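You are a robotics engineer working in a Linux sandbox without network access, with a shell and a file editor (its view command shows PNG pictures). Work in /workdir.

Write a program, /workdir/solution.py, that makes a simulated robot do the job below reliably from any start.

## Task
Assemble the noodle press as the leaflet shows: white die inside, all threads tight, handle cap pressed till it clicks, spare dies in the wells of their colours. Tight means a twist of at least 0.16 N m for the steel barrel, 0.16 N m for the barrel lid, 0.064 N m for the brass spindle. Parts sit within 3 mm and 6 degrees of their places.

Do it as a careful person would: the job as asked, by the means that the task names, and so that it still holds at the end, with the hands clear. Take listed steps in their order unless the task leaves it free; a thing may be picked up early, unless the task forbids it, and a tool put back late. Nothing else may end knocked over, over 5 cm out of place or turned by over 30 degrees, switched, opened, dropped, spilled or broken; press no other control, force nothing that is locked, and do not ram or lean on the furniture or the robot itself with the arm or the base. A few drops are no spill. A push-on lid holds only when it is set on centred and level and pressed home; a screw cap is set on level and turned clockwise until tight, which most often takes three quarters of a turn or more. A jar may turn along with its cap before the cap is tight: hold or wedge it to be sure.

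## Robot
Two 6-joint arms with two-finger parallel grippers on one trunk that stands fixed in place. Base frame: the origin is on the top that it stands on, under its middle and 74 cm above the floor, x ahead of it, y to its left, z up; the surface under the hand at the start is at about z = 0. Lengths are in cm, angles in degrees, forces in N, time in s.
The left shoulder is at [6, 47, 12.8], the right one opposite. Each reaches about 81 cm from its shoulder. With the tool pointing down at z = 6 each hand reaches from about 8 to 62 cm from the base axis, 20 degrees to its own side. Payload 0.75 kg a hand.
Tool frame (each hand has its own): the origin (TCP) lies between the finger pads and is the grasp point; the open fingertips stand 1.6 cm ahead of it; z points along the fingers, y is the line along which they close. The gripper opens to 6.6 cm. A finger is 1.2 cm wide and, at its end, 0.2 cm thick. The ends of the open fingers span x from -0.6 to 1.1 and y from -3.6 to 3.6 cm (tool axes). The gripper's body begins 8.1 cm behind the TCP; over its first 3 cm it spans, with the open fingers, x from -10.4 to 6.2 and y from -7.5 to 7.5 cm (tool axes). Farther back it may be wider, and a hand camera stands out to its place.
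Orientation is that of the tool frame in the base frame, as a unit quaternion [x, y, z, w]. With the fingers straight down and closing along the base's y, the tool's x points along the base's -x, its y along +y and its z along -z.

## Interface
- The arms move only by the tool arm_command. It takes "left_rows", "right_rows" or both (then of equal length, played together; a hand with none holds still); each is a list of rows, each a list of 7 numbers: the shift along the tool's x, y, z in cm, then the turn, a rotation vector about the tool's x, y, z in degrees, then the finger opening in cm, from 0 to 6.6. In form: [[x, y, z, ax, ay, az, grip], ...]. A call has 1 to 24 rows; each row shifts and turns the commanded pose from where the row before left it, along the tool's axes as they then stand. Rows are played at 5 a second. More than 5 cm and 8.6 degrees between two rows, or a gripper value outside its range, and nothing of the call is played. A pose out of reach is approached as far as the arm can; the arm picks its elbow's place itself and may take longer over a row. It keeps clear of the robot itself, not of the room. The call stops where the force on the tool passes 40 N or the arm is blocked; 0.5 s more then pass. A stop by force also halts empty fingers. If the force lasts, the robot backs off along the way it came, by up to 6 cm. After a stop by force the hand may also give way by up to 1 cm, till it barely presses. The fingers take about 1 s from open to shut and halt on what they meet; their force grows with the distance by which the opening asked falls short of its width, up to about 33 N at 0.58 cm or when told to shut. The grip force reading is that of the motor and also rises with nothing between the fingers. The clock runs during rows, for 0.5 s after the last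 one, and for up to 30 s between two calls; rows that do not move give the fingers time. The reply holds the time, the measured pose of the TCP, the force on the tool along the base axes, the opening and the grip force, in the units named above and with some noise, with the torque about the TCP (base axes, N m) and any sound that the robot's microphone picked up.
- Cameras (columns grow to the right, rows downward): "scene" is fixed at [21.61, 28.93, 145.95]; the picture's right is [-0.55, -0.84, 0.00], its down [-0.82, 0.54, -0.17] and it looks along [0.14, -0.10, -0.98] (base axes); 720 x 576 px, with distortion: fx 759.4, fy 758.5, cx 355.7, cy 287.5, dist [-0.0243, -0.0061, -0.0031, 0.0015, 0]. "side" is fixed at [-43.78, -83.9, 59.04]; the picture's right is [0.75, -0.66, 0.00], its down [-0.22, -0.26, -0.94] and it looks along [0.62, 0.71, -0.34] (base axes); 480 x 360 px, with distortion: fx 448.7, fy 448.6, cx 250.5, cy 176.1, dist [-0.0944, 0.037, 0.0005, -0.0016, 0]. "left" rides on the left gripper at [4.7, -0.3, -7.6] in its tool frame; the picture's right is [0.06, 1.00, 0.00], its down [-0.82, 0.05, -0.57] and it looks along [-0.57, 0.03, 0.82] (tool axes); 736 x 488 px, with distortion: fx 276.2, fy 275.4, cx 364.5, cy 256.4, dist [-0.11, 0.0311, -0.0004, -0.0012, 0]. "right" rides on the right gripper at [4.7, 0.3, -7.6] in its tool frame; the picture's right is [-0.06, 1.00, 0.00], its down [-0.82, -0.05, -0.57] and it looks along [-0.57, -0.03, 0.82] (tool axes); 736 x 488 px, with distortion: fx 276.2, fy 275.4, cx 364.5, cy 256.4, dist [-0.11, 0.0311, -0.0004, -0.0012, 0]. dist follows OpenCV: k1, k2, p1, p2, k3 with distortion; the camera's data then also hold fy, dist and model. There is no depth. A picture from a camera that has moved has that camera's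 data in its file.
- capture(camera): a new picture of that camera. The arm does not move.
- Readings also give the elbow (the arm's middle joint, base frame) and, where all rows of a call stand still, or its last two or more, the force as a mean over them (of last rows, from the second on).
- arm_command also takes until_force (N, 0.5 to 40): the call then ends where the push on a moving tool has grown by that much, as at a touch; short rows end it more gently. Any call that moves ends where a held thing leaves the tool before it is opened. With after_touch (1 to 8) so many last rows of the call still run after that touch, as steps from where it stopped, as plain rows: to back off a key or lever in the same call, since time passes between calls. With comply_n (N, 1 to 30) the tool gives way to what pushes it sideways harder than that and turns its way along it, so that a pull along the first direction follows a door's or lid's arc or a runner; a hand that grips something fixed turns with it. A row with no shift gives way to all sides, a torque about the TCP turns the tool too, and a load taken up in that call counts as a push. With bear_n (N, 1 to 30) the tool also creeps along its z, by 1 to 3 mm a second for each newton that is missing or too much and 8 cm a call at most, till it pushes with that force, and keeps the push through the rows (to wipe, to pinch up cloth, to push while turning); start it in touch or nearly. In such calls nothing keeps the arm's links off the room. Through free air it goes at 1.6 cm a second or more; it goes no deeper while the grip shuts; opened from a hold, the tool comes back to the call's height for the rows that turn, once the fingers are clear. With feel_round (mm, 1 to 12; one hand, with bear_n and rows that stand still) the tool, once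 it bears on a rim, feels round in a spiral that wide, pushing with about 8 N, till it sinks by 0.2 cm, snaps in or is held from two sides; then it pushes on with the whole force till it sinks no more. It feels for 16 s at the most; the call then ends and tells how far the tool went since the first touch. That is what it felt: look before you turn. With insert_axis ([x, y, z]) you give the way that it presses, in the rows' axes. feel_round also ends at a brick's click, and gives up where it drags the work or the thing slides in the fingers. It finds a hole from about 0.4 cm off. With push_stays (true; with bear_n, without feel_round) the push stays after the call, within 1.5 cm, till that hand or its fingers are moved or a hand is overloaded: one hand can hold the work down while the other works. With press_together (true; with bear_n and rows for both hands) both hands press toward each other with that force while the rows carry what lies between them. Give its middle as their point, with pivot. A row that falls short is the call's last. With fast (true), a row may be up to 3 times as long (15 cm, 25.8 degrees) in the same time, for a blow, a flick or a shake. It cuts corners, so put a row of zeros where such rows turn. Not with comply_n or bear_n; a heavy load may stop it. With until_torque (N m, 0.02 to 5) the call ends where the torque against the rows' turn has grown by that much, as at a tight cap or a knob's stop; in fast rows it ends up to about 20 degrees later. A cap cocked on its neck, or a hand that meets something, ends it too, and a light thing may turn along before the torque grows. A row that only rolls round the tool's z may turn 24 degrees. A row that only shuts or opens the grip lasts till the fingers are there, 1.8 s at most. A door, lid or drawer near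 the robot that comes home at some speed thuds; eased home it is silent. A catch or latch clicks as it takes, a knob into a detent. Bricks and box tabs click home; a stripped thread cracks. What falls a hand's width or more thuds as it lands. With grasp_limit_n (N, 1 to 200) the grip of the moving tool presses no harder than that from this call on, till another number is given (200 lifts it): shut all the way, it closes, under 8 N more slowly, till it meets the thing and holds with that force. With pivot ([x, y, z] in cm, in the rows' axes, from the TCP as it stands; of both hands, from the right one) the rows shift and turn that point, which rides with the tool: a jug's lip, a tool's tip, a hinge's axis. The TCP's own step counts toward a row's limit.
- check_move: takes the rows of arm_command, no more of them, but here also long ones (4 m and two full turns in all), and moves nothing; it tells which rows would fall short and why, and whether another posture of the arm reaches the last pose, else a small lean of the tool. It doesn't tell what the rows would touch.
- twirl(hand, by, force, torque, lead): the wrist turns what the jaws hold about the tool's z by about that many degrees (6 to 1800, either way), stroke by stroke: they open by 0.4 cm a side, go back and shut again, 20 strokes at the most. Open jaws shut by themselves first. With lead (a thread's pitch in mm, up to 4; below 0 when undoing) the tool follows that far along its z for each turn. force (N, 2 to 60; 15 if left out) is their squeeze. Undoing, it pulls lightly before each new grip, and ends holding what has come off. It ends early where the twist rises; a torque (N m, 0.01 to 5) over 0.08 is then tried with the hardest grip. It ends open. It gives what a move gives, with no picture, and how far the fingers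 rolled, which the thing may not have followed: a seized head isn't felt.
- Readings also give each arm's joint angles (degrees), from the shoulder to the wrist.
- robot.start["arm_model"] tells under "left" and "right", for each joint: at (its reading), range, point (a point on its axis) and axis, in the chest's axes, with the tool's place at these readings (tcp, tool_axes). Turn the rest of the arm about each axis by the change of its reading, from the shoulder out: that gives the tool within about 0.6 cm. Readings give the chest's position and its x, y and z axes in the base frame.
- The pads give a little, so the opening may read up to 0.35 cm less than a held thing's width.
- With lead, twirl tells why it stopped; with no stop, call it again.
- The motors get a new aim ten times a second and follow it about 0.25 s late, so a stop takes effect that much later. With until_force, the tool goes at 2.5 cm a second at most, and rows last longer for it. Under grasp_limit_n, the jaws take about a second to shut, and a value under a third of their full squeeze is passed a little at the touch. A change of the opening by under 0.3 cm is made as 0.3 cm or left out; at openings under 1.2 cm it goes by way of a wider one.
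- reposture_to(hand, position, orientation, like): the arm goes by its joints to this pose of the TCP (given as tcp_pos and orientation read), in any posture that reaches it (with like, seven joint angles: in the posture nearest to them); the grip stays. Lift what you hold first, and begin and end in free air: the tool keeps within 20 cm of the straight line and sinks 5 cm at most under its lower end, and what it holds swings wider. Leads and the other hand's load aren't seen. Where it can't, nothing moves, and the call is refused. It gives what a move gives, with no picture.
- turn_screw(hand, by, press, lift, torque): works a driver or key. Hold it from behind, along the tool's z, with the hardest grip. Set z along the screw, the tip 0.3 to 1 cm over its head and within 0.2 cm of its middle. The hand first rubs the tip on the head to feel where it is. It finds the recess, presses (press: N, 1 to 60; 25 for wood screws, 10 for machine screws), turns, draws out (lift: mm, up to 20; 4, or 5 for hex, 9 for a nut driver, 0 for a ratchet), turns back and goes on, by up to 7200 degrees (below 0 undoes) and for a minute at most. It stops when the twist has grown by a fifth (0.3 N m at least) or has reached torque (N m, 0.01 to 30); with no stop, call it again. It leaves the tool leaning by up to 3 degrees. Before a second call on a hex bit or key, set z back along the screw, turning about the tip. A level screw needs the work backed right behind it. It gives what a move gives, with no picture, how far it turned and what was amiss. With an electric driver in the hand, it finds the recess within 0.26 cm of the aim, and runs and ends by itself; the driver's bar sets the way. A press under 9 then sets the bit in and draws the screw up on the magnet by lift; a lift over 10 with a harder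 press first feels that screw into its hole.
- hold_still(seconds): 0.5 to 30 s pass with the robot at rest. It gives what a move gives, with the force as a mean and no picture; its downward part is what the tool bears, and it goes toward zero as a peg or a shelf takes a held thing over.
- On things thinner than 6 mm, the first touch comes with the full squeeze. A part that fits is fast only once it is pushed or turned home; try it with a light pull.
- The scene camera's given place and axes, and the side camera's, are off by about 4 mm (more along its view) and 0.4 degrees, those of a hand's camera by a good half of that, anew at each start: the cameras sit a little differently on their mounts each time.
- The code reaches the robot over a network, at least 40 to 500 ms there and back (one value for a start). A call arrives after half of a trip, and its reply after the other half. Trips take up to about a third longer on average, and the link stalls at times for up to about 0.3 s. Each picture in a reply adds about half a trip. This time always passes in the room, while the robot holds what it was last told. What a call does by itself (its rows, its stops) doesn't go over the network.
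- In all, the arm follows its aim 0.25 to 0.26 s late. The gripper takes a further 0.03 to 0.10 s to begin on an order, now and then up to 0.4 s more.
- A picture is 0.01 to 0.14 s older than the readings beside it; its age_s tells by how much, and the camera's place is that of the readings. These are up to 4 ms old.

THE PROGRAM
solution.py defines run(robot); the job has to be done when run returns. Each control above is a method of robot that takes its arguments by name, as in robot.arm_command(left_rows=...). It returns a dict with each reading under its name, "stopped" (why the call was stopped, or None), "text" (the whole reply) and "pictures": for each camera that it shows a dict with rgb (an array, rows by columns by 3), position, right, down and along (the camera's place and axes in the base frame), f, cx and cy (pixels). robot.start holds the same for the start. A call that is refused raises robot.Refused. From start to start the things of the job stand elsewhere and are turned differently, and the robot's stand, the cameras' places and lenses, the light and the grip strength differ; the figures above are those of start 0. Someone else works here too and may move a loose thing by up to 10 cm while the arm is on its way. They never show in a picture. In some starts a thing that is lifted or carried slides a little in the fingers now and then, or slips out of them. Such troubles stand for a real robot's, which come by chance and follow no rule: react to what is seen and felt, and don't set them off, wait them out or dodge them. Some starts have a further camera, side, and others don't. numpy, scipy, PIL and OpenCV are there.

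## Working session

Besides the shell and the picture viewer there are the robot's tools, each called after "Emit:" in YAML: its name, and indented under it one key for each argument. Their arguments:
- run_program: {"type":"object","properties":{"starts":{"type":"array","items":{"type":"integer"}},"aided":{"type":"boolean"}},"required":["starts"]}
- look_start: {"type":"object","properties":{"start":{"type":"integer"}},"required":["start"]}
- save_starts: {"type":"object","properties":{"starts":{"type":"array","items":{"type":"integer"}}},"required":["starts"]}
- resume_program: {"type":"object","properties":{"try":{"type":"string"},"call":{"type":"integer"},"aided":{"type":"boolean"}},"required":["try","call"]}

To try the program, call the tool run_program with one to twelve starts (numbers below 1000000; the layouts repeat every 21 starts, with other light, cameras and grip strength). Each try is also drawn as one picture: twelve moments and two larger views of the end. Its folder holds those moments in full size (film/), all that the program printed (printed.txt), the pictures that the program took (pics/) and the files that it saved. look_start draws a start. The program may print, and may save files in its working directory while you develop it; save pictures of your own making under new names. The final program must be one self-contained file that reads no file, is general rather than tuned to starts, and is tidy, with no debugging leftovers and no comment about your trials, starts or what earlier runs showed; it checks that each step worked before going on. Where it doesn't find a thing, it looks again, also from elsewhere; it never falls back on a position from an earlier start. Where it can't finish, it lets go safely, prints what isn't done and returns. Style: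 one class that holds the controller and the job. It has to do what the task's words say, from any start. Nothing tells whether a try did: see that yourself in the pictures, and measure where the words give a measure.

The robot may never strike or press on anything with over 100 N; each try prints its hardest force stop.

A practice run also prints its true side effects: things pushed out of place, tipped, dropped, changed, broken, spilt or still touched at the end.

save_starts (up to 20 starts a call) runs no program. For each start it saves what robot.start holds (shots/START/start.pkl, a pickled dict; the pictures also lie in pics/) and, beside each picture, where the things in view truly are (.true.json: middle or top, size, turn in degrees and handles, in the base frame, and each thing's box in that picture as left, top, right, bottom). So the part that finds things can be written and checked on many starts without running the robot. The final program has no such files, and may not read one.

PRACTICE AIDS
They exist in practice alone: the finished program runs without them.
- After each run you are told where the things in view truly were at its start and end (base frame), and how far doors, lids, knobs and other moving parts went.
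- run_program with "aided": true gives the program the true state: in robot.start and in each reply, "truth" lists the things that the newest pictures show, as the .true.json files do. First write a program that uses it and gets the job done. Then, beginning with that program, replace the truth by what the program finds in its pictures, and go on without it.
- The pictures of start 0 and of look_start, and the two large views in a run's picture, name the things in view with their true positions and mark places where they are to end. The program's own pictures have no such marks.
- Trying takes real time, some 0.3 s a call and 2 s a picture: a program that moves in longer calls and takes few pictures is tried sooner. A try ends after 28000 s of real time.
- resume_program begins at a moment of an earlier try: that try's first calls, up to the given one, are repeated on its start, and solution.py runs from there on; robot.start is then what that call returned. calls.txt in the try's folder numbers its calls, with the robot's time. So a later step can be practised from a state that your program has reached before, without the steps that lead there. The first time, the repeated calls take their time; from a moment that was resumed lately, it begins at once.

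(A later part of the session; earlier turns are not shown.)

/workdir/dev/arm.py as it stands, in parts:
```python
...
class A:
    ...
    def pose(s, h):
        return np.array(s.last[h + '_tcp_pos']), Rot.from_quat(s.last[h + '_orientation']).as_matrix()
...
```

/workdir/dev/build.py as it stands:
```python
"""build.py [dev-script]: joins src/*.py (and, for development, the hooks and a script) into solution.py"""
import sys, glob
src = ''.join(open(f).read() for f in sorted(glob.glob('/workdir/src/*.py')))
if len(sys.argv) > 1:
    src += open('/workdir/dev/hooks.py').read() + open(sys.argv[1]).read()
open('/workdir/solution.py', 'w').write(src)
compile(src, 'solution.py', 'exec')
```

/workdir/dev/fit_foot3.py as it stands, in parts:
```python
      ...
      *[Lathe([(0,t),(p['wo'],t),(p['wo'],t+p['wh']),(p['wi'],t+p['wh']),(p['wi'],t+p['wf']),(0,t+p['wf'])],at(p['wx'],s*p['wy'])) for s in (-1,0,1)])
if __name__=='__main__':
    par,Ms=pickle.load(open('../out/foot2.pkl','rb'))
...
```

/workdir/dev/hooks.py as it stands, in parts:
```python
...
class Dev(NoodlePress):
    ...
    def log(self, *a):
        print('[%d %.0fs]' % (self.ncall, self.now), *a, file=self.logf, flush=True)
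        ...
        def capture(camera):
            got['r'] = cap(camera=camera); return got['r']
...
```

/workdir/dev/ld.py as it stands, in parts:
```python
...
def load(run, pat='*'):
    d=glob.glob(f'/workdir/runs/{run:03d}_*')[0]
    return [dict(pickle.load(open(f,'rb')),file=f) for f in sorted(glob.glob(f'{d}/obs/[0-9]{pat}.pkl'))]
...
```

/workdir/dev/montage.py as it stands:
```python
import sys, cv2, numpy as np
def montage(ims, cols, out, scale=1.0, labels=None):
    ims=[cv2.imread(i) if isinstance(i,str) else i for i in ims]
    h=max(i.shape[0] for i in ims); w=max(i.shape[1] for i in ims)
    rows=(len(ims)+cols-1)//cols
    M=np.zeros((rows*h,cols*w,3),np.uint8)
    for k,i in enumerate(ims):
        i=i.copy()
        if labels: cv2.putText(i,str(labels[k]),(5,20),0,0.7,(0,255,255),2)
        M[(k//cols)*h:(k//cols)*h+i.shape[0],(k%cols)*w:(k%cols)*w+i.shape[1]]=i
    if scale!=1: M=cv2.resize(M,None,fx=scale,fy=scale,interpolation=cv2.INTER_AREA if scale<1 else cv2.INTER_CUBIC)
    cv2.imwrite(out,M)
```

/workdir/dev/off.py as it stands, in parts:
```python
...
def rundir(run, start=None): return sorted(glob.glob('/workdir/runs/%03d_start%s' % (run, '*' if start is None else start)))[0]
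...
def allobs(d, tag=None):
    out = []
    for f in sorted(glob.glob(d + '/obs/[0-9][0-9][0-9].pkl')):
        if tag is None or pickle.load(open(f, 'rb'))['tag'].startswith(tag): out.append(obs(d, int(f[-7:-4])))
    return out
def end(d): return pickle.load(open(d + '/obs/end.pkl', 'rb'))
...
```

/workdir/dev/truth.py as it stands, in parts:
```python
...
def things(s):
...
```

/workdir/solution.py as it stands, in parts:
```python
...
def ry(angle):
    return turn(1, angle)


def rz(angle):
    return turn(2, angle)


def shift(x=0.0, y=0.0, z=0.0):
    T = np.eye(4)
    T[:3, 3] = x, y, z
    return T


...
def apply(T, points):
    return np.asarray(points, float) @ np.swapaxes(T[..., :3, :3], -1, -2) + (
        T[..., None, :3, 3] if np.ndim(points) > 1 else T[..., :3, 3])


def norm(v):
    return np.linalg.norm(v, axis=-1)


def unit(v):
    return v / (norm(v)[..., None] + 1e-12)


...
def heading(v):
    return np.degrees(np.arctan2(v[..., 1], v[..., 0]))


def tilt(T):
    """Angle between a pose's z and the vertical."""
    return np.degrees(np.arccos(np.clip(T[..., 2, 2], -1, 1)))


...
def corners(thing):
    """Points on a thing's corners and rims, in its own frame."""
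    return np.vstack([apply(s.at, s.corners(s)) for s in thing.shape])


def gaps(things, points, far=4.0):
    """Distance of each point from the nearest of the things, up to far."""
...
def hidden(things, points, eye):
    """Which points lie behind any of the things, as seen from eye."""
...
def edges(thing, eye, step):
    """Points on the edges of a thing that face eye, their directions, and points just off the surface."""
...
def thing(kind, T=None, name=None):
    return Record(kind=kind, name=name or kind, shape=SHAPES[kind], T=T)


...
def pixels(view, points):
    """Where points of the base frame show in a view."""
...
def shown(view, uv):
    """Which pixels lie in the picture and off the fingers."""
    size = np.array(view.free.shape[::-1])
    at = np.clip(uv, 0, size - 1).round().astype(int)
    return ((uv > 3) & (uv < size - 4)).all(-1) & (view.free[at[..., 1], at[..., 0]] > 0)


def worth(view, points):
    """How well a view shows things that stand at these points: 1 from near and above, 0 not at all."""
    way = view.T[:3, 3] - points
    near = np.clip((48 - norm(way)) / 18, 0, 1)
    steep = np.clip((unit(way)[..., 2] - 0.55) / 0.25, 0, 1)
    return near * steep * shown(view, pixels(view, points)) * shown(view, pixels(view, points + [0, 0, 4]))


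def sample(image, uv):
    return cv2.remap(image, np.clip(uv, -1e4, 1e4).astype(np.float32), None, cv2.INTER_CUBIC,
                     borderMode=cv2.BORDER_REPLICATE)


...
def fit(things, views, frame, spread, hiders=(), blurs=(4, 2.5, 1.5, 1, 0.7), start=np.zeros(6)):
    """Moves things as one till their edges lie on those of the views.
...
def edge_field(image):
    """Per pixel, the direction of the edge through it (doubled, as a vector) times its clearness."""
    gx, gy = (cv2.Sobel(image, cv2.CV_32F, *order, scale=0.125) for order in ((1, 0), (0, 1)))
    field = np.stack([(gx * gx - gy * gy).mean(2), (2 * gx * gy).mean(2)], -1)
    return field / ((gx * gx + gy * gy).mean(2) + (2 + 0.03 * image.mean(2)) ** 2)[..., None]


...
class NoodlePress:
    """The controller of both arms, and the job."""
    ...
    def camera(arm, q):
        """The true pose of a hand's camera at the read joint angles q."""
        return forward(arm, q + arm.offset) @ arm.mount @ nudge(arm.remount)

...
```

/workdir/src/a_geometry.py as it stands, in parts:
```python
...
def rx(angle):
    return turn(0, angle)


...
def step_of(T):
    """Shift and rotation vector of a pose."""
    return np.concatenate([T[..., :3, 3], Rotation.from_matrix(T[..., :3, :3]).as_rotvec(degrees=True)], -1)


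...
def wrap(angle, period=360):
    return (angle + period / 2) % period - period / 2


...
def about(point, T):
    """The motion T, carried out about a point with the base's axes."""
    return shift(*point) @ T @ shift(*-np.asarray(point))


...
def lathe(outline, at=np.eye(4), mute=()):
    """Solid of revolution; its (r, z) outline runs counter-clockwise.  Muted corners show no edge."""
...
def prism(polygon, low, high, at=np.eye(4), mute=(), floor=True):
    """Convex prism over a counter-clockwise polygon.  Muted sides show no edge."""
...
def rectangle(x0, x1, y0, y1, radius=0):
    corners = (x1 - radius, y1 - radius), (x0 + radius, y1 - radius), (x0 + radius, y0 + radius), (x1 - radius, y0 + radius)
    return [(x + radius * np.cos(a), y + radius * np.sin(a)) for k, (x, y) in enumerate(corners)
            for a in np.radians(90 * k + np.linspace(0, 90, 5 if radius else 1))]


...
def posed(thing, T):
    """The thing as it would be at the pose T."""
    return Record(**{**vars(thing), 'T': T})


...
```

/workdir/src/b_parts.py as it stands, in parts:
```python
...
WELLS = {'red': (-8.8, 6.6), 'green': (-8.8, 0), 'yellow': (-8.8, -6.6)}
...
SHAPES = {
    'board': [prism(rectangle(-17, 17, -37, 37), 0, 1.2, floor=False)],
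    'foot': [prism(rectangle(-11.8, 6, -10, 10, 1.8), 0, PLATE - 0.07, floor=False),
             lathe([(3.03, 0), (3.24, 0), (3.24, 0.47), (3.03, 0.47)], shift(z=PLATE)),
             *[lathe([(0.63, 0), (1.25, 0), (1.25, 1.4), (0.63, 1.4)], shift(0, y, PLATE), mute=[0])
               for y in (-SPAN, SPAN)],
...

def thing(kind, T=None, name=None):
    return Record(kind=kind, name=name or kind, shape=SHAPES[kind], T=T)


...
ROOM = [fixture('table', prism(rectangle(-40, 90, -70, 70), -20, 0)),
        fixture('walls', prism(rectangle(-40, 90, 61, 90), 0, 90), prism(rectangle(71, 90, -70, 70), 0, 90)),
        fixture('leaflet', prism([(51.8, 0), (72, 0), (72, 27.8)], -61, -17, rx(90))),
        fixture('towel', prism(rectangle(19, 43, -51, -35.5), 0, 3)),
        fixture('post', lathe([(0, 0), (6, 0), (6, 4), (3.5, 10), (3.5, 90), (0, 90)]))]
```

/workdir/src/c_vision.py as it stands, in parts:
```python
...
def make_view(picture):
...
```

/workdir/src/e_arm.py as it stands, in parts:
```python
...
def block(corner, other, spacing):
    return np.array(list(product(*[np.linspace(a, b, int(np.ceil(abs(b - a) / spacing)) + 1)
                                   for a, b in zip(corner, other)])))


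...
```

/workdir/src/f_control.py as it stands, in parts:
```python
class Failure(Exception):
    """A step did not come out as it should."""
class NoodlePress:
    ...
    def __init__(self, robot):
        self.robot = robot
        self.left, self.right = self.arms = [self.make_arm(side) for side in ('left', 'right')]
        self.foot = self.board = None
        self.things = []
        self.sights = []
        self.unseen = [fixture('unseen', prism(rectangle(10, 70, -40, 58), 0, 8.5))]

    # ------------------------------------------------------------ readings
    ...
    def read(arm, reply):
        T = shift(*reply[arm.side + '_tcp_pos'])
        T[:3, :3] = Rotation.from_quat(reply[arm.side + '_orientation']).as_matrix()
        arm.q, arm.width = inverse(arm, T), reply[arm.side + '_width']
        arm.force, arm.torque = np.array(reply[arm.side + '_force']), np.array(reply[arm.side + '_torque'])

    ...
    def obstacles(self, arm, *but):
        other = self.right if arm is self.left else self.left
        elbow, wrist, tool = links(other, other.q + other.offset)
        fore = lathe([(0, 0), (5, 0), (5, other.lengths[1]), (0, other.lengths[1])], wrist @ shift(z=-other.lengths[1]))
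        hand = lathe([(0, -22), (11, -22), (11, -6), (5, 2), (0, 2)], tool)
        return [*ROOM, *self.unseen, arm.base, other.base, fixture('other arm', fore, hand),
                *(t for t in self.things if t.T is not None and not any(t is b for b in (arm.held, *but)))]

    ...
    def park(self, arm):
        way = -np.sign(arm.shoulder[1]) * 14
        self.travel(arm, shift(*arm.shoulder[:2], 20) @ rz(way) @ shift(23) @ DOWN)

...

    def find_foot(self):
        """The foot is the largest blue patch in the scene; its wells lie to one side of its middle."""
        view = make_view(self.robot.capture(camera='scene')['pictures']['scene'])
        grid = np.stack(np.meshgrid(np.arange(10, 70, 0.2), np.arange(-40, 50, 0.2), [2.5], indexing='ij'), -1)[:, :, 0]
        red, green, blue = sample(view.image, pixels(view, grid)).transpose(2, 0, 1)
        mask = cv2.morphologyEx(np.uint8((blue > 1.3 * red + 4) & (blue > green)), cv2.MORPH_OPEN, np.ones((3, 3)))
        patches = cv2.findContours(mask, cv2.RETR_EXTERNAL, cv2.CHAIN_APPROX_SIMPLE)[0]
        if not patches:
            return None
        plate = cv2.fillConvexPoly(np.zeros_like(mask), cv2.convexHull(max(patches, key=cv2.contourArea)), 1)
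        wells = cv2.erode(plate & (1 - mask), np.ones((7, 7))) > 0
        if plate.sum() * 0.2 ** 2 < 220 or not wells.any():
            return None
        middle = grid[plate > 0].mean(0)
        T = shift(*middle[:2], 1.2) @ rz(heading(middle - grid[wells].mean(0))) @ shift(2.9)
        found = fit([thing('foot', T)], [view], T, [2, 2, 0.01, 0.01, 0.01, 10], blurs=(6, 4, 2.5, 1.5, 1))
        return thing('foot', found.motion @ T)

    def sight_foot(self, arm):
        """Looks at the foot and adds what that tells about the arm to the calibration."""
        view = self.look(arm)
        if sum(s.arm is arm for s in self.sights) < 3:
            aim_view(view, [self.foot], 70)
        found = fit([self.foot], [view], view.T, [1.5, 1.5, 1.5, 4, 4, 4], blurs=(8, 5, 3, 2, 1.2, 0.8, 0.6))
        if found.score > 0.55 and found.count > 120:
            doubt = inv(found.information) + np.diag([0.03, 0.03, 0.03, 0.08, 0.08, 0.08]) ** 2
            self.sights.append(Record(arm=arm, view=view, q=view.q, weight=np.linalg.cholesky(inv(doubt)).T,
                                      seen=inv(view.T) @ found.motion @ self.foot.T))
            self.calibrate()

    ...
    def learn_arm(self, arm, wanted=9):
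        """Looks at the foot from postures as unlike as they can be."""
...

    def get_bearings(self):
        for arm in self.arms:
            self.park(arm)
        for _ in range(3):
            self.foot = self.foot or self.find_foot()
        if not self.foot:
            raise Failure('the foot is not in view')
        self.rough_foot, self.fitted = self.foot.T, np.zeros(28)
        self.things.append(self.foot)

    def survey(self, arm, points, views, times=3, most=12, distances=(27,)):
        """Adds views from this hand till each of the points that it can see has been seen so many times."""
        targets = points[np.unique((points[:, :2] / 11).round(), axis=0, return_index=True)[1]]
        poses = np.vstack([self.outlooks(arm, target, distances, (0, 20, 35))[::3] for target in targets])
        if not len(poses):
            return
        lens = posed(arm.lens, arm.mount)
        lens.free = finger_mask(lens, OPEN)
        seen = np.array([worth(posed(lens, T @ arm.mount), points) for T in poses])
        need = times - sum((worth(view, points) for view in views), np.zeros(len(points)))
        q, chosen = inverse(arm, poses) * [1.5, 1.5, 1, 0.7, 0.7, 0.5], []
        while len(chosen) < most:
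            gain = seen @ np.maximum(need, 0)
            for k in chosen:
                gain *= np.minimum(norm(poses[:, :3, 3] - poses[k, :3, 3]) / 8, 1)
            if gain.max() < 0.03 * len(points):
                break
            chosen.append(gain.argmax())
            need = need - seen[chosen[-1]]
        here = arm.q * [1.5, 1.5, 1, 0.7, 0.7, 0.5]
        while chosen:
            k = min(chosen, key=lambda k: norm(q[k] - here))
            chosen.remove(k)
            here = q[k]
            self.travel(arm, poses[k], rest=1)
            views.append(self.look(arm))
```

```bash
cd /workdir
cd src && cat > d_search.py <<'E'


# ---------------------------------------------------------------- finding parts

CELL, LAYER = 0.2, 0.4
ROUND = ('bowl', 'pillar', 'die', 'barrel', 'piston', 'lid', 'spindle', 'cap', 'holder')


def edge_volume(views, low, high, top):
    """For each height, how well the views agree on a level edge at each place, and its direction."""
    grid = np.stack(np.meshgrid(np.arange(low[0], high[0], CELL), np.arange(low[1], high[1], CELL), [0.0],
                                indexing='ij'), -1)[:, :, 0]
    heights = np.arange(0, top, LAYER)
    field = np.zeros((len(heights), 2, *grid.shape[:2]), np.float32)
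    weights = np.full((len(heights), 1, *grid.shape[:2]), 0.4, np.float32)
    for view in views:
        useful = np.argwhere(worth(view, grid[::5, ::5]) > 0) * 5
        if not len(useful):
            continue
        rows, columns = (slice(max(a - 15, 0), b + 15) for a, b in zip(useful.min(0), useful.max(0)))
        patch, image = grid[rows, columns], cv2.GaussianBlur(view.image, (0, 0), 0.8)
        way = view.T[:3, 3] - patch
        weight = np.clip((48 - norm(way)) / 18, 0, 1) * np.clip((unit(way)[..., 2] - 0.5) / 0.3, 0, 1)
        for k, z in enumerate(heights):
            uv = pixels(view, patch + [0, 0, z])
            seen = weight * cv2.erode(np.uint8(shown(view, uv)), np.ones((3, 3)))
            field[k, :, rows, columns] += edge_field(sample(image, uv)).transpose(2, 0, 1) * seen
            weights[k, 0, rows, columns] += seen
    return Record(grid=grid, field=field / weights)


def stance_scores(volume, part):
    """How well the part, shifted to each cell of the volume, matches the edges there."""
    eye = np.array([0.1, 0.2, 300])
    points, ways, off = edges(part, eye, 0.45)
    keep = ~hidden([part], off, eye) & (norm(ways[:, :2]) > 0.6)
    size = volume.grid.shape[:2]
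    scores = np.zeros(size, np.float32)
    cells = np.round(points[keep] / [CELL, CELL, LAYER]).astype(int)
    for (i, j, k), (c, s) in zip(cells, unit(ways[keep, :2])):
        if 0 <= k < len(volume.field):
            here = tuple(slice(max(-d, 0), max(n - max(d, 0), 0)) for d, n in zip((i, j), size))
            there = tuple(slice(max(d, 0), max(n + min(d, 0), 0)) for d, n in zip((i, j), size))
            scores[here] += np.float32(c * c - s * s) * volume.field[k, 0][there]
            scores[here] -= np.float32(2 * c * s) * volume.field[k, 1][there]
    return scores / max(len(cells), 1)


def stances(kind, board_yaw):
    """The ways in which a part may be turned as it lies about: flat, or propped on the board's edge."""
    if kind in ('bridge', 'handle'):
        return [rz(a) for a in range(0, 180, 6)]
    if kind in ('pillar', 'spindle'):
        return [rz(0), *(rz(a) @ ry(90) for a in range(0, 180 if kind == 'pillar' else 360, 12))]
    if kind in ('die', 'piston', 'lid', 'barrel'):
        return [rz(0), *(rz(board_yaw + a) @ ry(lean) for a in range(0, 360, 90) for lean in (17, 30))]
    return [rz(0)]


def resting(part, height):
    """The part's pose when it is lowered onto a level at that height."""
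    return shift(z=height - apply(part.T, corners(part))[:, 2].min()) @ part.T


def candidates(volume, kind, turns, levels, count):
    """The poses at which a part best matches the volume's edges, each in another place."""
    poses = [resting(thing(kind, R @ shift(z=-middle(kind))), level) for R in turns for level in levels]
    scores = np.array([stance_scores(volume, thing(kind, T)) for T in poses])
    best, which = scores.max(0), scores.argmax(0)
    found = []
    for _ in range(count):
        cell = np.unravel_index(best.argmax(), best.shape)
        found.append((best[cell], shift(*volume.grid[cell]) @ poses[which[cell]]))
        best[norm(volume.grid - volume.grid[cell]) < 1.5] = -1
    return found


def middle(kind):
    return corners(thing(kind))[:, 2].max() / 2


def centre(part):
    return apply(part.T, [0, 0, middle(part.kind)])


def levelled(kind, T):
    """The same pose of a round part, turned about its own axis till its y is level."""
    if kind not in ROUND:
        return T
    return shift(*T[:3, 3]) @ rz(heading(T[:3, 2]) if tilt(T) > 1e-3 else 0) @ ry(tilt(T))


def best_views(views, point, count=6):
    values = np.array([worth(view, point[None])[0] / norm(view.T[:3, 3] - point) for view in views])
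    return [views[k] for k in np.argsort(-values)[:count] if values[k] > 0]


def colour(part, views, hiders=()):
    """The median colour of a part's upward faces."""
    points, ways = [], np.arange(0, 360, 20)
    for s in part.shape[:1]:
        for a, b, normal in zip(s.a[s.real], s.b[s.real], s.normal[s.real]):
            for share in (np.arange(int(norm(b - a) / 0.3)) + 0.5) / max(int(norm(b - a) / 0.3), 1):
                r, z = a + share * (b - a) + 0.03 * normal
                ring = part.T @ s.at @ rz(ways)
                points.append(apply(ring, [r, 0, z])[ring[:, 2, :3] @ [normal[0], 0, normal[1]] > 0.5])
    points, colours = np.vstack(points), [np.zeros((0, 3))]
    for view in views:
        uv = pixels(view, points)
        keep = shown(view, uv) & ~hidden([part, *hiders], points, view.T[:3, 3])
        if keep.any():
            colours.append(sample(view.image, uv[keep][None])[0])
    colours = np.vstack(colours)
    return np.median(colours, 0) if len(colours) else np.zeros(3)
E
cat > ../dev/t_det.py <<'E'
from off import *; from truth import things as truth
KIND={'bowl':'bowl','pillar':'pillar','bridge':'bridge','die':'die','piston':'piston','handle':'handle','barrel':'barrel','lid':'lid','spindle':'spindle','cap':'cap'}
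def calibrated(d,tags=('cal','survey')):
    E=end(d); arms={a.side:a for a in E['arms']}; V=[v for v in allobs(d) if v.o.tag in tags]
    for v in V: v.T=NoodlePress.camera(arms[v.o.side],v.q)
    return V,thing('foot',E['foot'])
if __name__=='__main__':
  for s in map(int,sys.argv[1:]):
    V,foot=calibrated(rundir(9,s)); TR=truth(s)+truth(s+21 if s+21<40 else s)
    B=foot.T@shift(-7.5,0,-1.2); f=fit([thing('board',B)],V,B,[.5,.5,.01,.01,.01,1],[foot]); board=thing('board',f.motion@B); print('board',f.step,f.score)
    t=time.time(); vol=edge_volume(V,(9,-39),(67,57),8.6); print('vol',time.time()-t)
    for kind in ('bowl','bridge','barrel','lid','piston','die','handle','spindle','pillar','cap','holder'):
        t=time.time(); C=candidates(vol,kind,stances(kind,0),(0,1.2),8 if kind=='die' else 5); t1=time.time()-t; out=[]
        for sc,T in C:
            p=thing(kind,T); c=centre(p)
            if gaps([foot],c[None])[0]<1: continue
            W=best_views(V,c); f=fit([p],W,shift(*c),[.4,.4,.4,10,10,10],[foot,board]); p.T=f.motion@T; c=centre(p)
            near=min(TR,key=lambda x:norm(c[:2]-x['centre'][:2])); ok=near['name'].split()[-1]==kind and norm(c[:2]-near['centre'][:2])<1.2
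            out.append('%s%.2f/%.2f%s'%('*' if ok else '',sc,f.score,' %s t%d/%d %s'%((c-near['centre']).round(1),tilt(p.T),near['tilt'],colour(p,W).round().astype(int)) if ok else ''))
        print(kind,'%.1f %.1f'%(t1,time.time()-t-t1),' | '.join(out))
E
cd ../dev && (python3 t_det.py 0 7 > ../out/a.txt & python3 t_det.py 1 12 > ../out/b.txt; wait; cat ../out/a.txt ../out/b.txt)
```

```text
board [ 0.03  0.01 -0.15 -0.02  0.01  0.06] 0.7575968810769851
vol 10.472614288330078
bowl 0.1 0.4 *0.70/0.73 [-0.3  0.   0.1] t1/0 [143 150 148] | *0.26/0.74 [-0.3  0.   0.1] t1/0 [140 147 145] | *0.24/0.42 [-0.5  0.8 -0.8] t6/0 [146 152 150] | *0.24/0.69 [-0.1  0.1 -0.2] t2/0 [144 150 148] | *0.22/0.70 [-0.2 -0.   0.1] t1/0 [141 148 145]
bridge 3.0 0.2 *0.51/0.79 [-0.3  0.   0. ] t7/7 [132 142 141] | 0.37/0.30
barrel 0.4 0.3 *0.61/0.74 [-0.3  0.1 -0. ] t0/0 [117 125 117] | 0.40/0.27 | 0.39/0.31 | 0.38/0.38 | 0.37/0.53
lid 0.4 0.1 *0.69/0.75 [-0.3  0.  -0. ] t0/0 [198 206 204] | 0.47/0.58
piston 0.3 0.3 0.58/0.55 | *0.57/0.77 [-0.3  0.   0. ] t22/22 [188 107  44] | 0.54/0.54 | 0.52/0.47 | 0.51/0.49
die 0.2 0.2 *0.89/0.82 [-0.3  0.   0.1] t1/0 [196 199 191] | *0.86/0.79 [-0.3  0.1 -0. ] t0/0 [ 82 149  94] | *0.86/0.81 [-0.2  0.1  0.1] t0/0 [235 217  83] | *0.79/0.76 [-0.2  0.   0.1] t1/0 [202  82  73] | 0.64/0.73
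handle 0.9 0.4 *0.42/0.66 [-0.2  0.1  0.2] t15/45 [120 112 100] | 0.26/0.31 | 0.25/0.18 | 0.23/0.32 | 0.23/0.37
spindle 0.8 0.2 0.30/0.41 | *0.28/0.61 [-0.3  0.1 -0. ] t97/100 [136 108  45] | 0.28/0.45
pillar 0.3 0.2 *0.51/0.70 [-0.3  0.1 -0.1] t0/0 [134 139 136] | *0.44/0.58 [-0.3  0.  -0.1] t0/0 [117 125 124] | 0.34/0.45 | 0.30/0.32 | 0.29/0.40
cap 0.0 0.2 0.61/0.51 | *0.57/0.73 [-0.2  0.1  0. ] t1/0 [64 66 62] | 0.50/0.27 | 0.48/0.57 | 0.47/0.38
holder 0.0 0.2 0.74/0.78 | 0.63/0.40 | 0.60/0.71 | 0.57/0.60 | 0.56/0.61
board [-0.02  0.   -0.13 -0.01  0.01  0.03] 0.7317796853651418
vol 10.373571634292603
bowl 0.1 0.5 *0.68/0.70 [ 0.1 -0.2  0. ] t1/0 [153 160 161] | *0.23/0.70 [ 0.1 -0.2  0. ] t1/0 [153 160 161] | *0.22/0.63 [ 0.4 -0.4 -0.4] t3/0 [150 156 157] | *0.21/0.71 [ 0.1 -0.2  0. ] t1/0 [153 160 161] | *0.21/0.65 [ 0.3 -0.3 -0.2] t3/0 [154 160 161]
bridge 3.0 0.3 *0.59/0.76 [ 0.2 -0.2 -0.1] t0/0 [167 171 172] | 0.40/0.34
barrel 0.5 0.4 *0.57/0.78 [-0.  -0.1 -0.2] t0/0 [133 135 135] | 0.43/0.34 | 0.42/0.36 | 0.41/0.38 | 0.40/0.31
lid 0.5 0.2 *0.68/0.72 [-0.2 -0.2 -0.1] t0/0 [204 206 210] | 0.48/0.58
piston 0.3 0.3 0.57/0.55 | 0.57/0.55 | 0.54/0.50 | 0.53/0.36 | *0.52/0.75 [ 0.2 -0.  -0.1] t33/33 [182 103  42]
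die 0.3 0.3 *0.88/0.81 [ 0.2 -0.1 -0.1] t0/0 [199 202 199] | *0.81/0.82 [-0.3 -0.2 -0. ] t1/0 [237 224  96] | *0.81/0.78 [-0.3 -0.3 -0.1] t0/0 [213  84  75] | *0.68/0.59 [-0.2 -0.2 -0.7] t7/25 [101 177 117] | 0.63/0.68
handle 0.9 0.5 *0.60/0.72 [-0.2 -0.3 -0.1] t0/0 [201 204 203] | 0.28/0.35 | 0.25/0.39 | 0.25/0.32 | 0.24/0.32
spindle 0.8 0.2 0.30/0.35 | 0.26/0.36 | *0.25/0.51 [-0.2 -0.2 -0.1] t88/90 [152 113  49]
pillar 0.3 0.3 *0.59/0.66 [ 0.3 -0.2 -0.1] t0/0 [152 157 157] | *0.47/0.58 [ 0.1 -0.2 -0.1] t0/0 [140 147 147] | 0.33/0.43 | 0.32/0.35 | 0.29/0.33
cap 0.0 0.2 0.69/0.53 | *0.61/0.72 [-0.2 -0.2 -0.1] t1/0 [67 66 65] | 0.55/0.63 | 0.55/0.38 | 0.53/0.38
holder 0.0 0.2 0.75/0.77 | 0.74/0.80 | 0.71/0.76 | 0.64/0.71 | 0.63/0.40
board [-0.11  0.01 -0.13  0.   -0.03  0.08] 0.7136270034536151
vol 11.381446599960327
bowl 0.1 0.3 *0.66/0.64 [-0.1  0.3  0.2] t1/0 [151 154 150] | *0.26/0.67 [-0.1  0.3  0.2] t1/0 [154 158 152] | *0.25/0.59 [ 0.1  0.  -0.2] t3/0 [153 156 151] | *0.24/0.60 [-0.1  0.4  0. ] t1/0 [157 161 156]
bridge 3.0 0.2 *0.47/0.76 [-0.2  0.1  0.1] t8/9 [129 136 133] | 0.36/0.30
barrel 0.5 0.5 *0.56/0.65 [-0.1  0.1 -0. ] t1/0 [112 114 108] | 0.43/0.30 | 0.40/0.24 | 0.40/0.34 | 0.39/0.37
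lid 0.5 0.1 *0.68/0.75 [0.  0.1 0.1] t0/0 [157 162 161] | 0.46/0.53
piston 0.3 0.2 *0.65/0.62 [-0.1 -0.   0.1] t0/0 [179 100  45] | 0.57/0.49 | 0.56/0.56 | 0.55/0.46
die 0.2 0.2 *0.85/0.80 [0.  0.2 0.2] t0/0 [238 218 100] | *0.83/0.77 [0.2 0.2 0.1] t0/0 [205  90  84] | *0.82/0.74 [0.  0.1 0.2] t0/0 [106 183 119] | *0.81/0.71 [-0.3  0.1  0.1] t6/0 [167 169 160] | 0.56/0.57
handle 1.1 0.3 *0.39/0.60 [-0.   0.2  0.1] t7/90 [91 91 89] | 0.27/0.37 | 0.25/0.39 | 0.25/0.29 | 0.24/0.48
spindle 1.1 0.3 0.27/0.34 | 0.26/0.20 | *0.25/0.49 [ 0.   0.3 -0. ] t86/90 [124  95  40]
pillar 0.3 0.3 *0.42/0.46 [-0.2  0.2  0. ] t0/0 [139 135 127] | *0.35/0.50 [ 0.   0.2 -0. ] t2/0 [134 135 130] | 0.31/0.33 | 0.29/0.39 | 0.28/0.26
cap 0.0 0.2 *0.64/0.76 [0.1 0.2 0.1] t2/0 [79 72 70] | 0.55/0.42 | 0.49/0.36 | 0.47/0.48 | 0.46/0.34
holder 0.0 0.2 0.70/0.72 | 0.58/0.26 | 0.56/0.68 | 0.54/0.45 | 0.50/0.56
board [-0.09 -0.06 -0.16 -0.03 -0.   -0.01] 0.7192776345098063
vol 9.924342393875122
bowl 0.1 0.4 *0.70/0.71 [ 0.3  0.2 -0. ] t1/0 [129 147 152] | *0.27/0.66 [ 0.4  0.1 -0.2] t1/0 [129 147 152] | *0.27/0.71 [0.2 0.1 0. ] t0/0 [120 138 143] | *0.21/0.66 [ 0.2  0.2 -0.1] t0/0 [121 139 144]
bridge 3.0 0.3 *0.60/0.78 [ 0.3  0.2 -0.1] t0/0 [132 151 157] | 0.38/0.33
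barrel 0.4 0.4 *0.59/0.76 [ 0.3  0.2 -0.1] t0/0 [109 122 128] | 0.44/0.36 | 0.40/0.55 | 0.38/0.32 | 0.38/0.27
lid 0.5 0.1 *0.65/0.71 [-0.  -0.1 -0. ] t0/0 [204 212 212] | 0.53/0.58
piston 0.3 0.3 0.55/0.53 | 0.53/0.45 | *0.52/0.72 [ 0.2  0.3 -0.1] t31/31 [144  90  42] | 0.49/0.53
die 0.3 0.3 *0.84/0.81 [-0.2  0.1  0.1] t1/0 [ 98 188 114] | *0.84/0.71 [0.  0.2 0.1] t0/0 [165  62  58] | *0.76/0.80 [ 0.2  0.2 -0.1] t17/18 [178 197 198] | *0.71/0.82 [-0.2  0.1  0.2] t31/33 [244 229  81] | 0.63/0.70
handle 0.9 0.4 *0.51/0.72 [-0.2 -0.   0.1] t0/0 [215 218 218] | 0.26/0.32 | 0.25/0.27 | 0.25/0.44 | 0.24/0.39
spindle 0.8 0.2 0.26/0.34 | 0.23/0.37 | 0.23/0.25
pillar 0.3 0.2 0.39/0.43 | *0.38/0.55 [ 0.3  0.1 -0.2] t0/0 [120 141 146] | *0.37/0.60 [ 0.3  0.2 -0.3] t91/90 [103 120 125] | 0.29/0.28 | 0.27/0.44
cap 0.0 0.2 0.71/0.59 | *0.65/0.79 [ 0.   0.1 -0. ] t0/0 [67 69 68] | 0.55/0.41 | 0.51/0.49 | 0.46/0.58
holder 0.0 0.2 0.77/0.77 | 0.73/0.74 | 0.64/0.75 | 0.61/0.64 | 0.55/0.45
```

```bash
cd /workdir/src && python3 - <<'E'
s=open('b_parts.py').read()
s=s[:s.index("def thing(")]+'''
# Colours as the logarithms of green over red and blue over red.
TINTS = {'steel': (0.04, 0.04), 'white': (0.04, 0.04), 'black': (0, 0), 'wood': (-0.33, -0.87), 'brass': (-0.26, -1.13),
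         'orange': (-0.54, -1.37), 'red': (-0.88, -0.97), 'green': (0.55, 0.14), 'yellow': (-0.07, -0.95)}
PARTS = [('bowl', 'white'), ('bridge', 'steel'), ('barrel', 'steel'), ('lid', 'steel'), ('die', 'white'), ('die', 'red'),
         ('die', 'green'), ('die', 'yellow'), ('piston', 'orange'), ('handle', 'steel'), ('cap', 'black'),
         ('pillar', 'steel'), ('pillar', 'steel'), ('spindle', 'brass')]
ROUND = ('bowl', 'pillar', 'die', 'barrel', 'piston', 'lid', 'spindle', 'cap', 'holder')


def thing(kind, T=None, tint=None):
    return Record(kind=kind, tint=tint, name=tint + ' die' if kind == 'die' and tint else kind, shape=SHAPES[kind], T=T,
                  placed=False)


def fixture(name, *solids, T=np.eye(4)):
    return Record(kind=name, name=name, shape=list(solids), T=T)


def surroundings(board):
    """What the arms keep out of, round a board at that pose."""
    return [fixture('walls', prism(rectangle(-80, 60, 52.5, 90), 0, 90), prism(rectangle(37, 60, -80, 80), 0, 90), T=board),
            fixture('leaflet', prism([(17.4, 0), (37.4, 0), (37.4, 27.5)], -52, -8.5, rx(90)), T=board),
            fixture('cloth', prism(rectangle(-15.5, 8.5, -60, -43.5), 0, 2.5), T=board)]


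TABLE = fixture('table', prism(rectangle(-60, 100, -90, 90), -20, 0))
POST = fixture('post', lathe([(0, 0), (6, 0), (6, 4), (3.5, 10), (3.5, 90), (0, 90)]))
'''
open('b_parts.py','w').write(s)

s=open('d_search.py').read()
s=s.replace("ROUND = ('bowl', 'pillar', 'die', 'barrel', 'piston', 'lid', 'spindle', 'cap', 'holder')\n","")
old=s[s.index("def candidates("):s.index("def middle(")]
s=s.replace(old,'''def candidates(volume, kind, turns, levels, known, count):
    """Places off the known things where a part best matches the volume, each with its likeliest poses."""
    poses = [resting(thing(kind, R @ shift(z=-middle(kind))), level) for R in turns for level in levels]
    scores = np.array([stance_scores(volume, thing(kind, T)) for T in poses])
    for z in np.unique(np.round([centre(thing(kind, T))[2] for T in poses])):
        taken = gaps(known, volume.grid + [0, 0, z], 1) < (-0.1 if kind in ('pillar', 'holder') else 0.7)
        for T, layer in zip(poses, scores):
            if round(centre(thing(kind, T))[2]) == z:
                layer[taken] = -1
    best, found = scores.max(0), []
    while len(found) < count and best.max() > 0.12:
        near = norm(volume.grid - volume.grid[np.unravel_index(best.argmax(), best.shape)]) < 1.6
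        local = scores[:, near]
        found.append([shift(*volume.grid[near][local[k].argmax()]) @ poses[k] for k in np.argsort(-local.max(1))[:4]])
        best[near] = -1
    return found


def locate(part, poses, views, known):
    """The best fit of a part to the views from any of these poses, and its score."""
    if part.kind == 'handle':
        poses = [poses[0] @ about((0, 0, 0.6), rx(roll)) for roll in (0, 45, 90, -45)]
    if part.kind == 'spindle':
        poses = [*poses, about(centre(posed(part, poses[0])), rz(180)) @ poses[0]]
    best = 0, None
    for T in poses:
        point = centre(posed(part, T))
        seen = best_views(views, point)
        found = fit([posed(part, T)], seen, shift(*point), [0.4, 0.4, 0.4, 10, 10, 10], known)
        if found.score > best[0] and found.count > 25:
            best = found.score, levelled(part.kind, found.motion @ T)
        if found.score < 0.3 and T is poses[0]:
            break
    return best


def has_tint(part, views, hiders):
    red, green, blue = colour(part, views, hiders) + 1
    miss = {name: norm(np.log([green / red, blue / red]) - tint) for name, tint in TINTS.items()}
    if part.kind == 'die':
        return min(('white', 'orange', *WELLS), key=miss.get) == part.tint and miss[part.tint] < 0.6
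    return miss[part.tint] < (0.55 if part.kind == 'handle' else 0.4) and (part.tint != 'black' or green < 115)


''')
s=s.replace('''    if kind not in ROUND:
        return T
''','''    if kind not in ROUND:
        return T @ about((0, 0, 0.6), rx(180)) if kind == 'handle' and tilt(T) > 90 else T
    if kind == 'pillar' and tilt(T) > 90:
        T = T @ about((0, 0, middle(kind)), rx(180))
''')
open('d_search.py','w').write(s)

s=open('f_control.py').read()
s=s.replace('''        self.unseen = [fixture('unseen', prism(rectangle(10, 70, -40, 58), 0, 8.5))]
''','''        self.views = []
        self.room = []
        self.unseen = [fixture('unseen', prism(rectangle(10, 70, -40, 58), 0, 8.5))]
''')
s=s.replace("return [*ROOM, *self.unseen,","return [TABLE, POST, *self.room, *self.unseen,")
old=s[s.index("    def find_foot("):s.index("    def sight_foot(")]
s=s.replace(old,'''    def find_foot_and_board(self):
        """In the scene, the foot is the largest blue patch, with its wells to one side; the board is the wood round it."""
        view = make_view(self.robot.capture(camera='scene')['pictures']['scene'])
        grid = block((5, -50, 2), (75, 60, 2), CELL).reshape(351, 551, 3)
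        red, green, blue = sample(view.image, pixels(view, grid)).transpose(2, 0, 1)
        is_blue = (blue > 1.3 * red + 4) & (blue > green)
        plate, wood = (largest_patch(mask) for mask in (is_blue, (red > 1.15 * green) & (green > 1.2 * blue)))
        wells = cv2.erode(np.uint8(plate & ~is_blue), np.ones((7, 7))) > 0
        if plate.sum() * CELL ** 2 < 220 or wood.sum() * CELL ** 2 < 1800 or not wells.any():
            return
        middle_of_plate = grid[plate].mean(0)
        foot = shift(*middle_of_plate[:2], 1.2) @ rz(heading(middle_of_plate - grid[wells].mean(0))) @ shift(2.9)
        place, size, yaw = cv2.minAreaRect(np.float32(grid[wood][:, :2]))
        board = shift(*place) @ rz(wrap(yaw + 90 * (size[0] > size[1]), 180))
        self.foot, self.board = thing('foot', foot), thing('board', board)
        for t in (self.foot, self.board):
            t.T = fit([t], [view], t.T, [2, 2, 1e-3, 1e-3, 1e-3, 10], blurs=(6, 4, 2.5, 1.5, 1)).motion @ t.T

''')
s=s[:s.index("    def get_bearings(")]+s[s.index("    def survey("):]
s+='''
    def ground(self, low=(12, -38), high=(64, 55)):
        """Points all over the free table and board between two corners."""
        points = block((*low, 1.2), (*high, 1.2), 3.5)
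        return points[gaps([POST, *self.room, self.left.base, self.right.base], points) > 1]

    def search(self, parts, views, low=(9, -41), high=(67, 58), turns=None):
        """Finds the parts in the views, each where it fits best; one that isn't found has no pose."""
        volume = edge_volume(views, low, high, 9)
        for part in parts:
            part.T = None
        for part in parts:
            known = [t for t in self.things if t.T is not None]
            best = 0.42
            tried = turns or stances(part.kind, heading(self.board.T[:, 0]))
            for poses in candidates(volume, part.kind, tried, (0, 1.2), known + self.room, 6):
                point = centre(posed(part, poses[0]))
                if not has_tint(posed(part, poses[0]), best_views(views, point), known):
                    continue
                score, T = locate(part, poses, views, known)
                if score > best and self.lies_well(posed(part, T), known):
                    best, part.T, part.score = score, T, score
                if best > 0.68:
                    break

    @staticmethod
    def lies_well(part, known):
        """Whether a part at its pose rests on something, and is not sunk into anything."""
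        points = apply(part.T, corners(part))
        return -0.55 < gaps([TABLE, *known], points).min() < 0.55

    def get_bearings(self):
        """Calibrates both arms on the foot, and finds the board and all that lies about."""
        for arm in self.arms:
            self.park(arm)
        for _ in range(3):
            if not self.foot:
                self.find_foot_and_board()
        if not self.foot:
            raise Failure('the foot and its board are not in view')
        self.rough_foot, self.fitted = self.foot.T, np.zeros(28)
        self.room = surroundings(self.board.T)
        self.things += [self.foot, self.board]
        for arm in self.arms:
            self.learn_arm(arm)
            self.views += [s.view for s in self.sights if s.arm is arm]
            points = self.ground()
            self.survey(arm, points[(points[:, 1] > self.foot.T[1, 3] - 5) == (arm is self.left)], self.views)
            self.park(arm)
        for view in self.views:
            view.T = self.camera(view.arm, view.q)
        self.take_stock()

    def take_stock(self):
        T = shift(*(self.foot.T - self.rough_foot)[:2, 3]) @ self.board.T
        self.board.T = fit([posed(self.board, T)], self.views, T, [1, 1, 1e-3, 1e-3, 1e-3, 2], [self.foot],
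                           (10, 6, 4, 2, 1)).motion @ T
        self.room = surroundings(self.board.T)
        self.parts = [thing(kind, tint=tint) for kind, tint in PARTS]
        holders = [thing('holder', tint='wood') for _ in range(3)]
        self.things += self.parts + holders
        self.search(self.parts + holders, self.views)
        self.unseen = []
'''
open('f_control.py','w').write(s)
s=open('c_vision.py').read()
s+='''

def largest_patch(mask):
    """The convex hull of the largest patch in a mask."""
    mask = cv2.morphologyEx(np.uint8(mask), cv2.MORPH_OPEN, np.ones((3, 3)))
    hull = np.zeros_like(mask)
    patches = cv2.findContours(mask, cv2.RETR_EXTERNAL, cv2.CHAIN_APPROX_SIMPLE)[0]
    if patches:
        cv2.fillConvexPoly(hull, cv2.convexHull(max(patches, key=cv2.contourArea)), 1)
    return hull > 0
'''
open('c_vision.py','w').write(s)
E
cat > ../dev/t_det.py <<'E'
from off import *; from truth import things as truth
def calibrated(d,tags=('cal','survey')):
    E=end(d); arms={a.side:a for a in E['arms']}; V=[v for v in allobs(d) if v.o.tag in tags]
    for v in V: v.T=NoodlePress.camera(arms[v.o.side],v.q)
    return V,thing('foot',E['foot'])
def fake(s):
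    S=pickle.load(open(f'/workdir/shots/{s%21}/start.pkl','rb'))
    return NoodlePress(Record(start=S,capture=lambda camera:S))
def stock(run,s):
    V,foot=calibrated(rundir(run,s)); n=fake(s)
    n.foot=foot; n.rough_foot=foot.T; n.board=thing('board',foot.T@shift(-7.2,.3,-foot.T[2,3])); n.things=[n.foot,n.board]; n.views=V
    n.take_stock(); return n
if __name__=='__main__':
  for s in map(int,sys.argv[2:]):
    t=time.time(); n=stock(int(sys.argv[1]),s); TR=truth(s%21)+truth(s%21+21 if s%21<19 else s%21); out=[]
    for p in n.things[2:]:
        if p.T is None: out.append(p.name+' MISSING'); continue
        c=centre(p)
        if p.kind=='holder': out.append('holder %s'%c.round(1)); continue
        near=min([x for x in TR if x['name'].split()[-1]==p.kind and (p.kind!='die' or p.tint in x['name'])],key=lambda x:norm(c[:2]-x['centre'][:2]))
        e=norm(c-near['centre']); bad=e>0.6 or abs(tilt(p.T)-near['tilt'])>6
        out.append('%s %.2f'%(p.name,p.score)+(' BAD %s t%d/%d'%((c-near['centre']).round(1),tilt(p.T),near['tilt']) if bad else ''))
    print(s,'%.0fs'%(time.time()-t),step_of(n.board.T),'; '.join(out))
E
cd ../dev && (python3 t_det.py 9 0 7 > ../out/a.txt & python3 t_det.py 9 1 12 > ../out/b.txt; wait; cat ../out/a.txt ../out/b.txt); python3 - <<'E'
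from t_det import *
for s in range(21):
    n=fake(s); n.find_foot_and_board(); print(s, n.foot and (step_of(n.foot.T)[[0,1,5]],step_of(n.board.T)[[0,1,5]]))
E
```

```text
0 41s [34.22  8.83 -0.   -0.    0.    0.08] bowl 0.75; bridge 0.79; barrel 0.77; lid 0.75; white die 0.82; red die 0.77; green die 0.79; yellow die 0.81; piston 0.77; handle 0.71; cap MISSING; pillar 0.70; pillar 0.71; spindle 0.61; holder [31.1 24.8  1.3]; holder [ 45.4 -16.1   2.4]; holder [ 45.4 -16.1   2.4]
7 42s [34.33  3.59 -0.    0.    0.   -0.41] bowl 0.70; bridge MISSING; barrel 0.78; lid 0.74; white die 0.81; red die 0.78; green die 0.76; yellow die 0.82; piston 0.74; handle MISSING; cap MISSING; pillar 0.66; pillar 0.66; spindle MISSING; holder [31.6 26.2  1.2]; holder [31.6 26.2  1.2]; holder [31.6 26.2  1.2]
1 48s [34.5   8.99  0.   -0.   -0.    0.34] bowl 0.66; bridge 0.76; barrel 0.65; lid 0.75; white die 0.74; red die 0.78; green die 0.74; yellow die 0.80; piston 0.63; handle 0.68; cap MISSING; pillar 0.51 BAD [ 9.4 19.4 -3.7] t89/0; pillar 0.50; spindle 0.49; holder [31.4 24.8  1.4]; holder [ 45.5 -16.    2.4]; holder MISSING
12 40s [34.55  8.87 -0.   -0.    0.   -0.4 ] bowl 0.71; bridge MISSING; barrel 0.78; lid 0.74; white die 0.79; red die 0.70; green die 0.81; yellow die 0.82; piston 0.72; handle MISSING; cap MISSING; pillar 0.61; pillar 0.60; spindle MISSING; holder [31.8 25.   1.3]; holder [31.7 31.3  1.2]; holder [ 45.4 -16.2   2.3]
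0 (array([42.4 ,  8.07, -0.08]), array([34.88,  8.05, -0.3 ]))
1 (array([41.07,  8.07,  0.  ]), array([33.54,  8.24,  0.03]))
2 (array([42.59,  9.05, -0.13]), array([35.04,  9.05,  0.  ]))
3 (array([40.93,  8.36, -0.22]), array([33.46,  8.66, -0.41]))
4 (array([42.36,  8.29, -0.23]), array([34.75,  8.23, -0.14]))
5 None
6 (array([42.04,  8.58,  0.15]), array([34.44,  8.52,  0.07]))
7 (array([42.12,  4.04,  0.32]), array([34.63,  4.06,  0.4 ]))
8 (array([41.9 ,  7.32,  0.61]), array([34.43,  7.14,  0.22]))
9 (array([41.21,  9.35,  0.37]), array([33.71,  9.32,  0.29]))
10 (array([41.43,  8.13,  0.43]), array([33.9 ,  8.07,  0.38]))
11 (array([ 43.34,   5.34, -43.87]), array([34.59,  8.7 , -0.16]))
12 (array([ 42.31,   3.37, -57.58]), array([35.29,  5.09,  0.12]))
13 (array([42.52,  9.18, -0.45]), array([35.05,  9.22, -0.41]))
14 (array([41.22,  9.02, -0.04]), array([33.63,  9.05, -0.14]))
15 None
16 (array([ 41.07,   8.18, -80.9 ]), array([34.21,  9.13,  0.14]))
17 None
18 (array([42.15,  9.94, -0.23]), array([34.62,  9.84,  0.31]))
19 (array([42.65,  8.6 ,  0.31]), array([35.19,  8.59,  0.23]))
20 (array([41.69,  8.53, -0.19]), array([34.13,  8.48, -0.32]))
```

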